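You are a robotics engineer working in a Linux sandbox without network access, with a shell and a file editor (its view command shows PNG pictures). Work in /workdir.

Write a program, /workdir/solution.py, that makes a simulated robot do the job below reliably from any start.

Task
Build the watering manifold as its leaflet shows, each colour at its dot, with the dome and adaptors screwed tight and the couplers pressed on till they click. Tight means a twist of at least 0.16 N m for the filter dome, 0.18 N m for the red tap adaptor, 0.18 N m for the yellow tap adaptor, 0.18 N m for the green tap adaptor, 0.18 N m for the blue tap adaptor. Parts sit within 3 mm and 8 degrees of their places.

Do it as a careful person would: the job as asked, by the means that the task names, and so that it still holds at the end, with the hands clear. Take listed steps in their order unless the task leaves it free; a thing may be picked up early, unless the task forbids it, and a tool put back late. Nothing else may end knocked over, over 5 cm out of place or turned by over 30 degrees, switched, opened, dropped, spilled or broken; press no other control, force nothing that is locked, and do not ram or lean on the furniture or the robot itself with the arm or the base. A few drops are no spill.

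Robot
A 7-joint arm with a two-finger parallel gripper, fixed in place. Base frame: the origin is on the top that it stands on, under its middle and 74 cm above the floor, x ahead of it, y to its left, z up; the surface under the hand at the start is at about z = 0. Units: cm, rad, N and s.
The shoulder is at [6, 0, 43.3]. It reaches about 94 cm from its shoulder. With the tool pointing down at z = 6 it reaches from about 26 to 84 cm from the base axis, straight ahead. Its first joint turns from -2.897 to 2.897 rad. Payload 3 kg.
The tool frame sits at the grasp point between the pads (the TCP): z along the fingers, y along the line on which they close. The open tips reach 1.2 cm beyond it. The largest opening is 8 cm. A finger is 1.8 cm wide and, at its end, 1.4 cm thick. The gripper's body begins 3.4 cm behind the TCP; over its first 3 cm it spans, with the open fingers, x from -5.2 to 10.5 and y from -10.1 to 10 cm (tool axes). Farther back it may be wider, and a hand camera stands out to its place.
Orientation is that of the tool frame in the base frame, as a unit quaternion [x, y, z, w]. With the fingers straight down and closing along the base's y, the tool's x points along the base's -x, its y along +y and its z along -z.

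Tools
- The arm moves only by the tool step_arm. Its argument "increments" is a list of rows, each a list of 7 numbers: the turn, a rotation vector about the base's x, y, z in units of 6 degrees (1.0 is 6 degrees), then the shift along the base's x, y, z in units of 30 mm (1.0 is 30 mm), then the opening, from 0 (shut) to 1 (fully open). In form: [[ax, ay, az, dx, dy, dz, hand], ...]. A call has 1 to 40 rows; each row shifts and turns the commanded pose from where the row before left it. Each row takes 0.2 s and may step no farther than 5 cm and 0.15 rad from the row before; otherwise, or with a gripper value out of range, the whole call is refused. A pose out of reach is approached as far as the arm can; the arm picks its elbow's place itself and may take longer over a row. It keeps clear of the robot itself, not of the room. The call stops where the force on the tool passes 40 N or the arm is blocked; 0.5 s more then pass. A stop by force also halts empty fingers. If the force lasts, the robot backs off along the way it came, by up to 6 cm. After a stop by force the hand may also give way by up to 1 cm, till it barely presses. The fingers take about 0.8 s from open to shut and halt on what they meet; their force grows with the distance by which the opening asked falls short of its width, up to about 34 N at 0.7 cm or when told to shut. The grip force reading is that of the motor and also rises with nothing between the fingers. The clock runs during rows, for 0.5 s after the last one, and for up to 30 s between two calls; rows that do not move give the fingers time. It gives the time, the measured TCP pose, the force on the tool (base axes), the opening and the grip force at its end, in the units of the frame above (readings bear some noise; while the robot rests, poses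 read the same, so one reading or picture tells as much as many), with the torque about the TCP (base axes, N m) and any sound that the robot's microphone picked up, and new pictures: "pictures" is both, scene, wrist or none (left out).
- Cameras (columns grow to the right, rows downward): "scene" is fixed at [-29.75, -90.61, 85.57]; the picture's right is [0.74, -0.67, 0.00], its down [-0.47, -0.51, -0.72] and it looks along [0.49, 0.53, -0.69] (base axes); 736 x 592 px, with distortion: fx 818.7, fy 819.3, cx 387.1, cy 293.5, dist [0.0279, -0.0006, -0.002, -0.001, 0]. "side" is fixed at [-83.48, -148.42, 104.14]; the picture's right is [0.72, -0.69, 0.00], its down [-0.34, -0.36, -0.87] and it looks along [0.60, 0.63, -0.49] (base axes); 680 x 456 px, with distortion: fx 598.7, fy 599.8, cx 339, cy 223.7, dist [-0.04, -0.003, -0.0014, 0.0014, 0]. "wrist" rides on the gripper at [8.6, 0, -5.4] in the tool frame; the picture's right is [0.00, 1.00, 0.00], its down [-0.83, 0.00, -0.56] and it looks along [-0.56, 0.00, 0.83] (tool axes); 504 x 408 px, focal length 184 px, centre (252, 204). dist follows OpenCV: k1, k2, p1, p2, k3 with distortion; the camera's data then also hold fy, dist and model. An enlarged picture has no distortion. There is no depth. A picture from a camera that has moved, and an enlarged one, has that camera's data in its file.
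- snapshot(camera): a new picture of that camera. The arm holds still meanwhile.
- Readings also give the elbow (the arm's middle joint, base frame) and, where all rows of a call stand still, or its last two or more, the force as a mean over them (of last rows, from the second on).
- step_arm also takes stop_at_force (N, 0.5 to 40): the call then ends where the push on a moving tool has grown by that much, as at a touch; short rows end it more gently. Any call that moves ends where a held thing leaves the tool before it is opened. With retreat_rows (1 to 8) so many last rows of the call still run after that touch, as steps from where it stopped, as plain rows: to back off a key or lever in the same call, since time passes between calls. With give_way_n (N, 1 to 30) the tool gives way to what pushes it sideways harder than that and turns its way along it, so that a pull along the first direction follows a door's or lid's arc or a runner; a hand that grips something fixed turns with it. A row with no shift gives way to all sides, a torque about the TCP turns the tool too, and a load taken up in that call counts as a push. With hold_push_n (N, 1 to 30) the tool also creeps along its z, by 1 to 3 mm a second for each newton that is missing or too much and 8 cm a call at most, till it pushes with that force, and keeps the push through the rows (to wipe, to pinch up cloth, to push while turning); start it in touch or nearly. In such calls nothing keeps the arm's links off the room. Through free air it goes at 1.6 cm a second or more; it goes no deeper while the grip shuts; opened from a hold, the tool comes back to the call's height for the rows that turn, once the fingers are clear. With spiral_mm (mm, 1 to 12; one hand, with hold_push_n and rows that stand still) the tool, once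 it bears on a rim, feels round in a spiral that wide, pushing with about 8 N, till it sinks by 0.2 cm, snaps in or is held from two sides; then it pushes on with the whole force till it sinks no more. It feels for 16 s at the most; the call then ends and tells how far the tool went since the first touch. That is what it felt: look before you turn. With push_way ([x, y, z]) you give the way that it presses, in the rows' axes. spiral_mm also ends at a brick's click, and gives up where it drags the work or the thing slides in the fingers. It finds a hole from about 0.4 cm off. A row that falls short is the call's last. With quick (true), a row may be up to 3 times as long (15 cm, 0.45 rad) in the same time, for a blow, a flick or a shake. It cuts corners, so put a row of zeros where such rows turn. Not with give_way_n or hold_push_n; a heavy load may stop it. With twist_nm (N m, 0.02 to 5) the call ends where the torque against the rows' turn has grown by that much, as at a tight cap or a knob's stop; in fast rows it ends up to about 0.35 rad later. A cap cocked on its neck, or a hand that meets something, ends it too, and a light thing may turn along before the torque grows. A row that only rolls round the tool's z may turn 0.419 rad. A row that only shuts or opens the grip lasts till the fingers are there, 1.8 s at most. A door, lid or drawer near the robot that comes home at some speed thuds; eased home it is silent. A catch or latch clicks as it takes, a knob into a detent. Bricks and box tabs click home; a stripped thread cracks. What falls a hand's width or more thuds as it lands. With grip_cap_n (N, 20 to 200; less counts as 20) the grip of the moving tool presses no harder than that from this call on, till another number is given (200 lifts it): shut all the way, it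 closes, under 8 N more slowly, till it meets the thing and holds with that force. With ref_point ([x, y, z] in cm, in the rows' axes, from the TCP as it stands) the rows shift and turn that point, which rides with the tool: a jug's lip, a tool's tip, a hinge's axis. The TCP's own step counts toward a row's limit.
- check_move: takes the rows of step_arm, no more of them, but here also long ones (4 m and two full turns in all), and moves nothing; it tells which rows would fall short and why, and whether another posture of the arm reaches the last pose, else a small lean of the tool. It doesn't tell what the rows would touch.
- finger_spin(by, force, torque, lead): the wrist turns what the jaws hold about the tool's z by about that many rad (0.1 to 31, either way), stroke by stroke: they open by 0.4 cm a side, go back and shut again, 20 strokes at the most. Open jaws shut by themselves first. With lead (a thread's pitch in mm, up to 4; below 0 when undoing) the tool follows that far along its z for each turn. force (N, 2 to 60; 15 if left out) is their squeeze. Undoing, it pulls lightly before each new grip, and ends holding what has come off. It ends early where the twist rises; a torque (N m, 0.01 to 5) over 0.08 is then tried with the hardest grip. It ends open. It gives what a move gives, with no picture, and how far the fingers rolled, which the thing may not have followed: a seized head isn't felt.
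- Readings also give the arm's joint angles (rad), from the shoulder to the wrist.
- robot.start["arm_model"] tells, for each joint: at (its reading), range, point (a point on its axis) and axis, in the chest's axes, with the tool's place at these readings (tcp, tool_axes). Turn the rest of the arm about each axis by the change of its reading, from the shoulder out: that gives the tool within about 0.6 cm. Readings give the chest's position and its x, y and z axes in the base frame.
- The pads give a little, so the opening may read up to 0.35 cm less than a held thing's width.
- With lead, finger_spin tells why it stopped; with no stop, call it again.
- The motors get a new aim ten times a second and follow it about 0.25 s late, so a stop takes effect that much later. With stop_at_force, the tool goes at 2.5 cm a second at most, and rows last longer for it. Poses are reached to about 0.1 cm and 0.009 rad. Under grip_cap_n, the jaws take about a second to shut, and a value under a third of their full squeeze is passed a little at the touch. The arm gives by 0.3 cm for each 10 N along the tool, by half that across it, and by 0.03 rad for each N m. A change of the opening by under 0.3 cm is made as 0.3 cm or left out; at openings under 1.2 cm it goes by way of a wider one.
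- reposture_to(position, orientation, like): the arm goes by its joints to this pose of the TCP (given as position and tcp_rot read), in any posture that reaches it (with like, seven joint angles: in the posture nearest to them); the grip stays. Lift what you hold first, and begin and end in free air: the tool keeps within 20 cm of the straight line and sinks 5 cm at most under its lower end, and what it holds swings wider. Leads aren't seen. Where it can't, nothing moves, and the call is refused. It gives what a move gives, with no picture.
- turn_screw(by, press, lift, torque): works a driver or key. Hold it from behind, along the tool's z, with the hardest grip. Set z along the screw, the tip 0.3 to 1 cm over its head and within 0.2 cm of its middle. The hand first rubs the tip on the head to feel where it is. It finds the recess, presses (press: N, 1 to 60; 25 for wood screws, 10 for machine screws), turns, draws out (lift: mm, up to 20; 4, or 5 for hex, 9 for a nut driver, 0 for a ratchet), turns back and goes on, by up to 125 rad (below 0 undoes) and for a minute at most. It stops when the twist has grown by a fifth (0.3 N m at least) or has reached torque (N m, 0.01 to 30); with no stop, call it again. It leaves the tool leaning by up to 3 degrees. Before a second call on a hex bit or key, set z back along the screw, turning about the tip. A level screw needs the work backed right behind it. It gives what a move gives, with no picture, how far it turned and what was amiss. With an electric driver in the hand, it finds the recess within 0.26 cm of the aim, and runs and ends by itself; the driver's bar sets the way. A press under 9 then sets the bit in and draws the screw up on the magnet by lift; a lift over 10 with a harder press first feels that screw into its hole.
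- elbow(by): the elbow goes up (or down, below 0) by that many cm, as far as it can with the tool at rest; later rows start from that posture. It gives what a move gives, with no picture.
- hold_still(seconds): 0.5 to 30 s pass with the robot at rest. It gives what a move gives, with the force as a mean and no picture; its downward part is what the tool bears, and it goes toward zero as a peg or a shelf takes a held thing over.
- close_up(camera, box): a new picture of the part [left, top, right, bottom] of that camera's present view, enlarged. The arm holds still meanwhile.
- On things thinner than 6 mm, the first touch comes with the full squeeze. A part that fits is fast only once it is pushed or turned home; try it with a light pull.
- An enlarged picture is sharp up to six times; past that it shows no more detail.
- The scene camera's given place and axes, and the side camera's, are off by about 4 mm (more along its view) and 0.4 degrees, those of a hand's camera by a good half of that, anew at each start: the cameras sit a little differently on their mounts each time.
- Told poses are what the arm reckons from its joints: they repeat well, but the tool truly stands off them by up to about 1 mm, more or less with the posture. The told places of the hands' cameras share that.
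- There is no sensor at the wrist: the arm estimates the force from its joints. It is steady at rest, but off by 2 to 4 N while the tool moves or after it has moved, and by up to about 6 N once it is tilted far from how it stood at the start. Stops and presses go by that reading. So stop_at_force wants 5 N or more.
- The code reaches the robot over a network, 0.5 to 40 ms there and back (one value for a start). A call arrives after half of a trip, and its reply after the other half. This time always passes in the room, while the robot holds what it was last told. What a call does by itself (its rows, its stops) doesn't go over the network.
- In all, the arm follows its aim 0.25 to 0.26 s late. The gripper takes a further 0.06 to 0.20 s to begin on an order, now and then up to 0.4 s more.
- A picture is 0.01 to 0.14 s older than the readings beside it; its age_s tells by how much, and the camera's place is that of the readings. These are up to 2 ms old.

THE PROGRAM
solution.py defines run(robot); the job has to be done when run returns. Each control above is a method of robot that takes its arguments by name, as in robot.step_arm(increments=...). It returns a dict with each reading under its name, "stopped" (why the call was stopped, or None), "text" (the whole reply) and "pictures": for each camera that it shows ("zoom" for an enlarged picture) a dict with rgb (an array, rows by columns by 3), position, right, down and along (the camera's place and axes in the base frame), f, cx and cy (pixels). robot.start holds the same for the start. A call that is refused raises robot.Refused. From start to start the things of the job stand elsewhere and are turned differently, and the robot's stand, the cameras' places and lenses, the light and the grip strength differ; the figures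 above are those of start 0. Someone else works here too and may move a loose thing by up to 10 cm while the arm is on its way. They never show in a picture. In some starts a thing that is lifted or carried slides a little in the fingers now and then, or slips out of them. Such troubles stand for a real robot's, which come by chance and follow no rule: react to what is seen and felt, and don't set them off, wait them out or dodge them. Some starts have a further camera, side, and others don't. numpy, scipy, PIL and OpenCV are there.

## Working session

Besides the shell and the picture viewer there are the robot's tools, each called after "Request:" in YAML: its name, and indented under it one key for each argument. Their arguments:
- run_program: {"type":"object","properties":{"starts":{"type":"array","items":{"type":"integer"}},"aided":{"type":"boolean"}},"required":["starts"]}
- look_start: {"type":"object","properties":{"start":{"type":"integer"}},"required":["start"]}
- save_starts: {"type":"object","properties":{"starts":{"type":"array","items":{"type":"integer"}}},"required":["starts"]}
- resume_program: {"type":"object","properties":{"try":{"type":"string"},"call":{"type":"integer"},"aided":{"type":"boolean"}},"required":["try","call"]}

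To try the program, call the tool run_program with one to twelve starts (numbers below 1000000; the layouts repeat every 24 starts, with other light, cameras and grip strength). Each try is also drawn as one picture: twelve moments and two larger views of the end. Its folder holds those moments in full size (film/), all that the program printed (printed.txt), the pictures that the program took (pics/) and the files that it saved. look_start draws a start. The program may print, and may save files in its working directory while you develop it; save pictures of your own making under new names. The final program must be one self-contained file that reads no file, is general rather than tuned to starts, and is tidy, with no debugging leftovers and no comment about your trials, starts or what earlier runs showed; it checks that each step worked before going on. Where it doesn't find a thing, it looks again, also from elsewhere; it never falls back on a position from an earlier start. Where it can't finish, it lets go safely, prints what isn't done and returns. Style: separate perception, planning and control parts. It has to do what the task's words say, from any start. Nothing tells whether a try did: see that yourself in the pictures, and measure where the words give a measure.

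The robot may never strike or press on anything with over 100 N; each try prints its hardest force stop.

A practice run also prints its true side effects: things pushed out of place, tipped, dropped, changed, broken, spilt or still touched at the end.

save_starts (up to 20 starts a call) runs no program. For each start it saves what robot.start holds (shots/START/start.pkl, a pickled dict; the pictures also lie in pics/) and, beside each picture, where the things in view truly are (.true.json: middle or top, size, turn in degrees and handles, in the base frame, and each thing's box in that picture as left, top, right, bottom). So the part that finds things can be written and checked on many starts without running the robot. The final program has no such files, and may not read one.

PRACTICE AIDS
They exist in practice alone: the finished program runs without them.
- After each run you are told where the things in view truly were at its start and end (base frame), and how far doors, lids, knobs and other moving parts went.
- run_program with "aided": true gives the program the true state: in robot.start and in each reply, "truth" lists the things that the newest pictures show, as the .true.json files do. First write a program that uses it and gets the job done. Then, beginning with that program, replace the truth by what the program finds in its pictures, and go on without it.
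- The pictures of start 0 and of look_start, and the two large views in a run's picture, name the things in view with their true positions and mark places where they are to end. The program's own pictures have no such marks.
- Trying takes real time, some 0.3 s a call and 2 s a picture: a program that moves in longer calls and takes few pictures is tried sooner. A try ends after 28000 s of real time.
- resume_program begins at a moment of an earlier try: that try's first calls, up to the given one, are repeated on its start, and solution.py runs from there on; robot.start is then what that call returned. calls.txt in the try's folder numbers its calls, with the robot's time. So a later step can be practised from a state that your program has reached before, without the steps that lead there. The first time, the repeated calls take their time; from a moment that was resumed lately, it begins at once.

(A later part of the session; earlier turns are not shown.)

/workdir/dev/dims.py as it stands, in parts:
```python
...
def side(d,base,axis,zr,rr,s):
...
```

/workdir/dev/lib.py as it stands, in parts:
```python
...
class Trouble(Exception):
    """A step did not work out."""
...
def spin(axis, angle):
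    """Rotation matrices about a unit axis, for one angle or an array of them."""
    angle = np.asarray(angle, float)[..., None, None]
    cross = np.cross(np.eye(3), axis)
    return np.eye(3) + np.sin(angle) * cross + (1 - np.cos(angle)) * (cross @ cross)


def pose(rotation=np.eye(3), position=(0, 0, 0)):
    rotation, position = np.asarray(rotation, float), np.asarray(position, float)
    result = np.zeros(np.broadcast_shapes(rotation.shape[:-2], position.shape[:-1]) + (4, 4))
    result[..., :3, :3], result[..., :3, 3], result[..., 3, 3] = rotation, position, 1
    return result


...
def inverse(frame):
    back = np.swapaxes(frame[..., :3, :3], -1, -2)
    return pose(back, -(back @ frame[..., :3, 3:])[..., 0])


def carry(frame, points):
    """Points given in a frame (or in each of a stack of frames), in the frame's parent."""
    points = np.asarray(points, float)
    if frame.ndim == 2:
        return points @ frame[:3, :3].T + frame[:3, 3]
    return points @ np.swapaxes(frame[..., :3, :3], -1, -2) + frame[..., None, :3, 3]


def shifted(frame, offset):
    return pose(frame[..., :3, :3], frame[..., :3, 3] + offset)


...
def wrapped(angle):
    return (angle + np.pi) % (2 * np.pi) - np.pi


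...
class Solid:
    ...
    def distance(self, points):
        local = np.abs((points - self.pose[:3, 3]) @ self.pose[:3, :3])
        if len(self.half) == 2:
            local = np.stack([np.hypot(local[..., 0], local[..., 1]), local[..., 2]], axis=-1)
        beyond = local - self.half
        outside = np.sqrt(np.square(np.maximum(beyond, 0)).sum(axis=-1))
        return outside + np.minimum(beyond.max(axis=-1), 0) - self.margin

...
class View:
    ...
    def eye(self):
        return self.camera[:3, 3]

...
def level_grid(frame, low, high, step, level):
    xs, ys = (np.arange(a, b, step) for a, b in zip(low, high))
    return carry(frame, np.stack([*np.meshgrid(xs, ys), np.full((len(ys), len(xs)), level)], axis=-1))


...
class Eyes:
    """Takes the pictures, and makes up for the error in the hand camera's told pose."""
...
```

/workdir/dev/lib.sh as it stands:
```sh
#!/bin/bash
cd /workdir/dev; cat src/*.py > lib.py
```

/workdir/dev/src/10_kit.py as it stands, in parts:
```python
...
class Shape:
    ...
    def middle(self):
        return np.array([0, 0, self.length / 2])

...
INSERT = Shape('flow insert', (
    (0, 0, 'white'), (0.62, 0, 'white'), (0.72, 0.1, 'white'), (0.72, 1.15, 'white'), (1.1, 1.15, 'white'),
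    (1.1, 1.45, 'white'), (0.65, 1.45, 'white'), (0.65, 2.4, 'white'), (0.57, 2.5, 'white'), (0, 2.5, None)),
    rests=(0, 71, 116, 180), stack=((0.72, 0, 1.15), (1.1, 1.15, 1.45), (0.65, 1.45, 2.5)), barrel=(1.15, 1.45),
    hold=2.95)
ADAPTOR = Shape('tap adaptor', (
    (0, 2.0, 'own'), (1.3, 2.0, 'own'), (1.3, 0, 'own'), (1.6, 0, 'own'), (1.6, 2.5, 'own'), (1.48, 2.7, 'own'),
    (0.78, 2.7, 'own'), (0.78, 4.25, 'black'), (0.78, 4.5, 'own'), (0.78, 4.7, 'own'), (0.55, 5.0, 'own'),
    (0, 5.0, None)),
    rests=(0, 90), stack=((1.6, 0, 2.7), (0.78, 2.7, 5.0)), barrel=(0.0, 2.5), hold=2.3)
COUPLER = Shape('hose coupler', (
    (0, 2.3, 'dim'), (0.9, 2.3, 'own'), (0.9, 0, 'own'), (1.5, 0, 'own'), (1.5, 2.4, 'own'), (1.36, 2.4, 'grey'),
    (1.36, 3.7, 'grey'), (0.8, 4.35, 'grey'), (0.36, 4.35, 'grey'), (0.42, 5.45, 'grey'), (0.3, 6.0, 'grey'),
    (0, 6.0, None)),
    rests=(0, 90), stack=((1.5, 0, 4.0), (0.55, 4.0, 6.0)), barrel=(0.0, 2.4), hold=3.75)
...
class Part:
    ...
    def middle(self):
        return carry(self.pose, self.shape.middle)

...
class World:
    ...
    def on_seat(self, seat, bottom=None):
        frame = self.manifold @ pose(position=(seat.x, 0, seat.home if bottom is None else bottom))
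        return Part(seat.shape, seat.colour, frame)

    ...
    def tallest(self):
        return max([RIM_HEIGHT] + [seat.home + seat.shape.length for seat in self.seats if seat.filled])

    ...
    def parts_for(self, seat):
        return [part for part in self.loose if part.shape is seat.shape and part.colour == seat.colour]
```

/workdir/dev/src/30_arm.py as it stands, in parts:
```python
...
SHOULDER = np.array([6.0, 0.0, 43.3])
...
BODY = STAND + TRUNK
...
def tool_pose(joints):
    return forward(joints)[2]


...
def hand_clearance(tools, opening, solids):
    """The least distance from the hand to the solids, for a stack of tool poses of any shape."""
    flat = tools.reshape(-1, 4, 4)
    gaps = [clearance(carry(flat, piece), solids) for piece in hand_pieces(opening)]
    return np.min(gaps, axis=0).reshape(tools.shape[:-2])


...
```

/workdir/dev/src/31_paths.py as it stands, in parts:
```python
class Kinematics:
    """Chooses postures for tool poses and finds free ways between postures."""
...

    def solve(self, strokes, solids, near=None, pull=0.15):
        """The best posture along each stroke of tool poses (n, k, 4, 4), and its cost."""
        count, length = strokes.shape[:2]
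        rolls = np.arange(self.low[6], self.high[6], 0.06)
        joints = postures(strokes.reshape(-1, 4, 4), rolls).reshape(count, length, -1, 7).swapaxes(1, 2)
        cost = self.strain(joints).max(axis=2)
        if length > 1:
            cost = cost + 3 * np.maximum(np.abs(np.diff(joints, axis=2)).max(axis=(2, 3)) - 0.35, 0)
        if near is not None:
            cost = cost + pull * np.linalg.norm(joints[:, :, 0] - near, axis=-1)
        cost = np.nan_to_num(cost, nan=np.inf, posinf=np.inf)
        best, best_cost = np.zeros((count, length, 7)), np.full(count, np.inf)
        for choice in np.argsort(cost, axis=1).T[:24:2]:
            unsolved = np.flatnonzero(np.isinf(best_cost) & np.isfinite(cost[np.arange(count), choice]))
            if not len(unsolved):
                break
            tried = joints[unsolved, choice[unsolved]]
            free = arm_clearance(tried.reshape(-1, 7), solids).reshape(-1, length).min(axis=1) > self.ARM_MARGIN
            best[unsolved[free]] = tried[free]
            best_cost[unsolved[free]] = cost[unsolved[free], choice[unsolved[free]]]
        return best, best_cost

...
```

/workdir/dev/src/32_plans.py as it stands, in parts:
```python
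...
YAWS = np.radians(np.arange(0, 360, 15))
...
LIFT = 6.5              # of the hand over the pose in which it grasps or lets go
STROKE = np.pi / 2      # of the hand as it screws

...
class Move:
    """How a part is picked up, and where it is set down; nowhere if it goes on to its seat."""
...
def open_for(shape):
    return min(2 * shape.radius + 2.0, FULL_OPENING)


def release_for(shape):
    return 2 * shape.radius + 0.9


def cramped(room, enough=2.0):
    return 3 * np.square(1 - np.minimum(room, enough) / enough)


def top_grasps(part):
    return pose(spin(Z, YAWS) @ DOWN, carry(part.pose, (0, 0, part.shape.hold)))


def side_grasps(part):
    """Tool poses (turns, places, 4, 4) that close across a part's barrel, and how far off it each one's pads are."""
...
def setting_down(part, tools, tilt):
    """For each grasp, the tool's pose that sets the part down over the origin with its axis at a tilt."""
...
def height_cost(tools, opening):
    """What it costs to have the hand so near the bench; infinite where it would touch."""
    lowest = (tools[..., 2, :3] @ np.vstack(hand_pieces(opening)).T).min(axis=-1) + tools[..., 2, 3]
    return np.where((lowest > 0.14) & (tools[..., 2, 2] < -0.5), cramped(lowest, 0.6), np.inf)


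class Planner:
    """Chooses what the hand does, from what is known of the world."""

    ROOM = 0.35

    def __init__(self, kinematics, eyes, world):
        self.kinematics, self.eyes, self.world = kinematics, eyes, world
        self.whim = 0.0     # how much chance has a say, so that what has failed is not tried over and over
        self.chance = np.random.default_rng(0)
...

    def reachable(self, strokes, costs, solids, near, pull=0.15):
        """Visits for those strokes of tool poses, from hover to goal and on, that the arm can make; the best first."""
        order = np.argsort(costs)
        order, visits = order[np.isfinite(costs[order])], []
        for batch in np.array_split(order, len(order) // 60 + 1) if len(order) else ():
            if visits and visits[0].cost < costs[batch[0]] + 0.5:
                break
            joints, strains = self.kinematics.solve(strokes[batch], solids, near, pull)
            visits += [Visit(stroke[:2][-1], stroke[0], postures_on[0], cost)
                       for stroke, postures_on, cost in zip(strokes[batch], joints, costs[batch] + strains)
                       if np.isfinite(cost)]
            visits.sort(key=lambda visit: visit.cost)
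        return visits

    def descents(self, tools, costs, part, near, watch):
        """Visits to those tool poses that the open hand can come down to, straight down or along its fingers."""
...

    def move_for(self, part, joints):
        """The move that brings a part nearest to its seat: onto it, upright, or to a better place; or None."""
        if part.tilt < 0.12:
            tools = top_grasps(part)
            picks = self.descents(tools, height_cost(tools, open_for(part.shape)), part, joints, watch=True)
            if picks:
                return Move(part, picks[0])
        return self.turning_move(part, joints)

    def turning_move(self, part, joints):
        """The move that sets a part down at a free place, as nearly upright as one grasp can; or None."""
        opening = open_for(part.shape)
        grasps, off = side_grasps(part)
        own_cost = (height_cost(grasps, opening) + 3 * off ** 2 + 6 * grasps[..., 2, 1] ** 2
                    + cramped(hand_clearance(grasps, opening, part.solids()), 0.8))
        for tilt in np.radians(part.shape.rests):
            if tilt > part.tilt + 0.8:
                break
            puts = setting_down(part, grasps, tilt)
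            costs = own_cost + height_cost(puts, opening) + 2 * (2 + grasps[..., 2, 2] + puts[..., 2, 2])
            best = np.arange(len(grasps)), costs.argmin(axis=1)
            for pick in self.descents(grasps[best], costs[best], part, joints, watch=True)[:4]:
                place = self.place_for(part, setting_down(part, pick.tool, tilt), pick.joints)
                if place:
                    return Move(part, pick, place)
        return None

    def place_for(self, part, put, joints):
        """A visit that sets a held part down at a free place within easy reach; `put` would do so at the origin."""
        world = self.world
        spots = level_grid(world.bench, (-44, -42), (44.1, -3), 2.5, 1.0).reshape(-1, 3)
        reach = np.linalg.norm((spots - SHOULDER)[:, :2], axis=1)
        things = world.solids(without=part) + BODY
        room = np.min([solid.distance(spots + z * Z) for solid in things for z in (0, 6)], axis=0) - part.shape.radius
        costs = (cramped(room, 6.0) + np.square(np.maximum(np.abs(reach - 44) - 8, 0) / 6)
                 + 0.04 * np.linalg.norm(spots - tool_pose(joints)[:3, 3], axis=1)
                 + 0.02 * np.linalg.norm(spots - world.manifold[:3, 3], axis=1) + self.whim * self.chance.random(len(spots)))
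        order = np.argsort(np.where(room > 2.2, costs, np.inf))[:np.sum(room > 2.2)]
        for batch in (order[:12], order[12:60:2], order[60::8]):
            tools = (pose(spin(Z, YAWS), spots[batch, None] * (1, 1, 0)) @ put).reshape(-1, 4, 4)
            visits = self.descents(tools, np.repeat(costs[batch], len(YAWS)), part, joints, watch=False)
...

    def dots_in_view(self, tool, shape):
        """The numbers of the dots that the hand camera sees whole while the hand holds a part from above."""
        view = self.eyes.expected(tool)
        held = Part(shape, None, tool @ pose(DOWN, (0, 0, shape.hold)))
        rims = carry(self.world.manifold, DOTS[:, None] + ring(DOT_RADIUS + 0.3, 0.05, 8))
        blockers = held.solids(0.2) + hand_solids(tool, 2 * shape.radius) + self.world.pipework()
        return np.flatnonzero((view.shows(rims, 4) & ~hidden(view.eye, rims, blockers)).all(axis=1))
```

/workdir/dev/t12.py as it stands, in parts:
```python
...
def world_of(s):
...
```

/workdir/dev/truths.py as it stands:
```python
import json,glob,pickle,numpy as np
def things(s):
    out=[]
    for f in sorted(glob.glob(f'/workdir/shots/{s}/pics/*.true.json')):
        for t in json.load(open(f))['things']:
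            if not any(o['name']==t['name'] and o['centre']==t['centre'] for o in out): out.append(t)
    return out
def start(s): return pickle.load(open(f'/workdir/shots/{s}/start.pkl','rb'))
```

```bash
cd /workdir/dev; python3 - <<'E'
p='src/31_paths.py'; s=open(p).read()
s=s.replace('''    def solve(self, strokes, solids, near=None, pull=0.15):
        """The best posture along each stroke of tool poses (n, k, 4, 4), and its cost."""
        count, length = strokes.shape[:2]
        rolls = np.arange(self.low[6], self.high[6], 0.06)
''','''    def solve(self, strokes, solids, near=None, pull=0.15, roll=0.0):
        """The best postures along each stroke of tool poses (n, k, 4, 4), and their cost.

        They leave the last joint room to roll on by `roll`."""
        count, length = strokes.shape[:2]
        rolls = np.arange(self.low[6], self.high[6] - roll, 0.06)
''')
open(p,'w').write(s)
p='src/32_plans.py'; s=open(p).read()
a=s.index("    def move_for"); b=s.index("    def dots_in_view")
s=s[:a]+'''    def move_for(self, part, joints):
        """The move that brings a part nearest to its seat: onto it, upright, or to a better place; or None."""
        if part.tilt < UPRIGHT:
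            picks = self.descents(top_grasps(part), np.zeros(len(YAWS)), part, joints, watch=True)
            if picks:
                return Move(part, picks[0])
        return self.turning_move(part, joints)

    def turning_move(self, part, joints):
        """The move that sets a part down at a free place, as nearly upright as one grasp can; or None."""
        for tilt, grasps, costs in turning_grasps(part):
            for pick in self.descents(grasps, costs, part, joints, watch=True)[:4]:
                put = setting_down(part, pick.tool, tilt)
                place = self.place_for(part, put, put @ inverse(pick.tool) @ part.pose, pick.joints)
                if place:
                    return Move(part, pick, place)
        return None

    def free_places(self, part, joints):
        """Places on the bench with room for a part, and their costs; the best first."""
        world = self.world
        spots = level_grid(world.bench, (-44, -42), (44.1, -3), 2.5, 0.0).reshape(-1, 3)
        room = np.min([solid.distance(spots + z * Z) for solid in world.solids(without=part) + BODY for z in (1, 7)],
                      axis=0) - part.shape.length / 2
        reach = np.linalg.norm((spots - SHOULDER)[:, :2], axis=1)
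        costs = (cramped(room, 6.0) + np.square(np.maximum(np.abs(reach - 46) - 8, 0) / 6)
                 + 0.04 * np.linalg.norm(spots - tool_pose(joints)[:3, 3], axis=1)
                 + 0.02 * np.linalg.norm(spots - world.manifold[:3, 3], axis=1))
        costs = np.where(room > 1.5, costs + self.whim * self.chance.random(len(costs)), np.inf)
        order = np.argsort(costs)[:np.isfinite(costs).sum()]
        return spots[order], costs[order]

    def place_for(self, part, put, placed, joints):
        """A visit that sets a held part down where its next grasp is easy, or None.

        The tool's pose `put` would set it down over the origin, in the pose `placed`."""
        solids = self.world.solids(without=part)
        spots, costs = self.free_places(part, joints)
        onward = next_grasps(replace(part, pose=placed))
        for batch in (slice(0, 24, 3), slice(24, 96, 8), slice(96, None, 16)):
            frames = pose(spin(Z, YAWS), spots[batch, None]).reshape(-1, 4, 4)
            prospects = self.prospects(frames[:, None] @ onward, open_for(part.shape), solids)
            visits = self.descents(frames @ put, np.repeat(costs[batch], len(YAWS)) + prospects, part, joints, False)
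            if visits:
                return visits[0]
        return None

    def prospects(self, grasps, opening, solids):
        """For each row of grasps, the cost of the easiest."""
        flat = grasps.reshape(-1, 4, 4)
        room = hand_clearance(flat, opening, solids + BODY)
        costs = np.where(room > 1.2, cramped(room, 3.0), np.inf)
        free = np.flatnonzero(np.isfinite(costs))
        if len(free):
            costs[free] += 1.5 * self.kinematics.solve(flat[free, None], solids)[1]
        return costs.reshape(grasps.shape[:2]).min(axis=1)

    def seat_visit(self, seat, joints):
        """The way down onto a seat, with room for a whole stroke if it is screwed, from a hover that shows the dots.

        The hover is turned against the pose on the seat by as much as that takes."""
        world, solids = self.world, self.world.solids(without=seat)
        tools = top_grasps(world.on_seat(seat))
        hovers = shifted(tools, (max(world.tallest(), seat.mouth) + 2.0 - seat.home) * Z)
        stroke = STROKE if seat.fastening == 'screw' else 0.0
        room = hand_clearance(tools[:, None] @ pose(spin(Z, np.linspace(0, stroke, 13))), release_for(seat.shape),
                              solids + BODY).min(axis=1)
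        dots = np.array([len(self.dots_in_view(hover, seat.shape)) for hover in hovers])
        turns = wrapped(YAWS[:, None] - YAWS)
        views = np.where((dots >= 2) & (turns > -0.01) & (turns < stroke + 0.01), 0.7 * (4 - dots) + 0.2 * turns, np.inf)
        costs = np.where(room > 0.15, cramped(room, 1.2) + views.min(axis=1), np.inf)
        costs += self.whim * self.chance.random(len(costs))
        visits = self.reachable(np.stack([hovers, tools], axis=1), costs, solids, joints, roll=stroke + 0.3)
        if not visits:
            raise Trouble('the hand cannot get at the seat')
        best = np.abs(tools - visits[0].tool).sum(axis=(1, 2)).argmin()
        posture = visits[0].joints + np.eye(7)[6] * turns[best, views[best].argmin()]
        return replace(visits[0], hover=tool_pose(posture), joints=posture)

'''+s[b:]
s=s.replace("def reachable(self, strokes, costs, solids, near, pull=0.15):","def reachable(self, strokes, costs, solids, near, pull=0.15, roll=0.0):")
s=s.replace("self.kinematics.solve(strokes[batch], solids, near, pull)","self.kinematics.solve(strokes[batch], solids, near, pull, roll)")
s=s.replace("from hover to goal and on,","from hover to goal,").replace("stroke[:2][-1]","stroke[-1]")
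s=s.replace('''class Planner:''','''def turning_grasps(part):
    """For each tilt at which one grasp could set a part down, the most upright first: (tilt, grasps, costs)."""
    opening = open_for(part.shape)
    grasps, off = side_grasps(part)
    own_cost = (height_cost(grasps, opening) + 3 * off ** 2 + 6 * grasps[..., 2, 1] ** 2
                + cramped(hand_clearance(grasps, opening, part.solids()), 0.8))
    for tilt in np.radians(part.shape.rests):
        puts = setting_down(part, grasps, tilt)
        costs = own_cost + height_cost(puts, opening) + 2 * (2 + grasps[..., 2, 2] + puts[..., 2, 2])
        best = np.arange(len(grasps)), costs.argmin(axis=1)
        if tilt < part.tilt + 0.8 and np.isfinite(costs).any():
            yield tilt, grasps[best], costs[best]


def next_grasps(part):
    """A few unlike grasps that would bring a part on."""
    if part.tilt < UPRIGHT:
        return top_grasps(part)[::8]
    _, grasps, costs = next(turning_grasps(part))
    camera_up = grasps[:, 2, 0] > 0
    sides = [np.where(camera_up == up, costs, np.inf) for up in (True, False)]
    return grasps[[side.argmin() for side in sides if np.isfinite(side).any()]]


class Planner:''')
s=s.replace("STROKE = np.pi / 2 ","UPRIGHT = 0.12           # a part that is tilted less stands upright\nSTROKE = np.pi / 2 ")
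s=s.replace("UPRIGHT = 0.12           #","UPRIGHT = 0.12          #")
open(p,'w').write(s)
E
./lib.sh; cat > t13.py <<'E'
from t12 import *
def diag(s,colour,shape,remove):
    W,st=world_of(s); q=np.array(st['joint angles']); K=Kinematics(st['arm_model']); E=Eyes(types.SimpleNamespace(start=st),tool_pose(q)); P=Planner(K,E,W)
    for seat in W.seats:
        if seat.shape is shape and seat.colour==colour and shape is not INSERT: break
        if seat.shape is shape is INSERT: break
        c=W.parts_for(seat)
        if c: W.loose.remove(c[0])
        seat.filled=True
    part=max([p for p in W.loose if p.shape is shape and p.colour==colour],key=lambda p:np.hypot(*p.middle[:2]))
    print(s,colour,shape.name,part.middle,part.axis,'bench',carry(inverse(W.bench),part.middle),'near',[(p.shape.name[-6:],round(np.degrees(p.tilt)),(p.middle-part.middle)[:2].round(1).tolist()) for p in W.loose if p is not part and np.linalg.norm(p.middle-part.middle)<12])
    o=open_for(shape)
    for tilt,g,c in turning_grasps(part):
        k=np.isfinite(c); g=g[k]; S=W.solids(without=part)
        a=hand_clearance(g,o,BODY)>.35; b=hand_clearance(g,o,S)>.35; ik=np.isfinite(K.solve(g[:,None],S)[1]); ik0=np.isfinite(K.solve(g[:,None],[])[1])
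        print('  tilt',round(np.degrees(tilt)),len(g),'body',a.sum(),'things',b.sum(),'both',(a&b).sum(),'ik',ik.sum(),'ik0',ik0.sum(),'body&ik',(a&ik).sum(),'all',(a&b&ik).sum(),'desc',len(P.descents(g,c[k],part,q,True)))
for a in [(0,'green',ADAPTOR),(1,'green',ADAPTOR),(2,None,INSERT),(4,'green',COUPLER),(5,'red',COUPLER),(7,'blue',COUPLER),(8,'yellow',ADAPTOR),(8,'green',ADAPTOR),(9,'green',ADAPTOR),(11,'red',COUPLER),(13,'green',ADAPTOR)]: diag(*a,0)
E
python3 t13.py
```

```text
0 green tap adaptor [17.9 -5.1  1.6] [0.83 0.56 0.  ] bench [-29.21 -31.44   1.6 ] near []
  tilt 0 2 body 0 things 2 both 0 ik 2 ik0 2 body&ik 0 all 0 desc 0
  tilt 90 42 body 0 things 42 both 0 ik 16 ik0 16 body&ik 0 all 0 desc 0
1 green tap adaptor [ 8.  26.2  1.6] [-0.93 -0.36  0.  ] bench [-26.02 -23.47   1.6 ] near []
  tilt 0 2 body 0 things 2 both 0 ik 0 ik0 0 body&ik 0 all 0 desc 0
  tilt 90 42 body 1 things 41 both 0 ik 25 ik0 26 body&ik 0 all 0 desc 0
2 None flow insert [ 54.2  -65.5    1.25] [0. 0. 1.] bench [30.56  4.49  1.25] near [('insert', 0, [-7.9, 4.1])]
  tilt 0 330 body 330 things 115 both 115 ik 35 ik0 67 body&ik 35 all 0 desc 0
4 green hose coupler [  5.6 -19.4   1.5] [-0.97 -0.22  0.  ] bench [ 31.09 -30.79   1.5 ] near [('oupler', 90, [9.3, 3.6])]
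  tilt 0 2 body 0 things 2 both 0 ik 2 ik0 2 body&ik 0 all 0 desc 0
  tilt 90 34 body 0 things 31 both 0 ik 22 ik0 23 body&ik 0 all 0 desc 0
5 red hose coupler [18.5  0.8  1.5] [-0.6  0.8  0. ] bench [ 34.84 -29.79   1.5 ] near []
  tilt 0 2 body 0 things 2 both 0 ik 0 ik0 0 body&ik 0 all 0 desc 0
  tilt 90 34 body 0 things 34 both 0 ik 14 ik0 20 body&ik 0 all 0 desc 0
7 blue hose coupler [ 29.3 -46.1   1.5] [-0.14  0.99  0.  ] bench [ 12.4  -20.41   1.5 ] near []
  tilt 0 2 body 2 things 0 both 0 ik 2 ik0 2 body&ik 2 all 0 desc 0
  tilt 90 34 body 34 things 0 both 0 ik 34 ik0 34 body&ik 34 all 0 desc 0
8 yellow tap adaptor [22.6 29.   1.6] [-0.93 -0.36  0.  ] bench [-12.28 -20.44   1.6 ] near []
  tilt 0 2 body 1 things 1 both 0 ik 0 ik0 0 body&ik 0 all 0 desc 0
  tilt 90 42 body 40 things 1 both 0 ik 38 ik0 39 body&ik 38 all 0 desc 0
8 green tap adaptor [-4.5 26.4  1.6] [ 0.63 -0.78  0.  ] bench [-39.38 -23.11   1.6 ] near []
  tilt 0 2 body 0 things 2 both 0 ik 0 ik0 0 body&ik 0 all 0 desc 0
  tilt 90 42 body 2 things 36 both 0 ik 19 ik0 24 body&ik 0 all 0 desc 0
9 green tap adaptor [18.9 -2.1  1.6] [ 0.12 -0.99  0.  ] bench [-33.05 -30.37   1.6 ] near []
  tilt 0 2 body 0 things 2 both 0 ik 1 ik0 1 body&ik 0 all 0 desc 0
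  tilt 90 42 body 0 things 42 both 0 ik 18 ik0 18 body&ik 0 all 0 desc 0
11 red hose coupler [16.4 -9.   1.5] [ 0.64 -0.77  0.  ] bench [ 25.06 -31.47   1.5 ] near [('oupler', 90, [3.8, -10.0]), ('oupler', 90, [8.3, -1.0])]
  tilt 0 2 body 1 things 1 both 0 ik 2 ik0 2 body&ik 1 all 0 desc 0
  tilt 90 34 body 0 things 34 both 0 ik 8 ik0 8 body&ik 0 all 0 desc 0
13 green tap adaptor [-5.8 26.6  1.6] [0.96 0.29 0.  ] bench [-41.04 -22.35   1.6 ] near []
  tilt 0 2 body 0 things 2 both 0 ik 2 ik0 2 body&ik 0 all 0 desc 0
  tilt 90 42 body 0 things 32 both 0 ik 18 ik0 20 body&ik 0 all 0 desc 0
```

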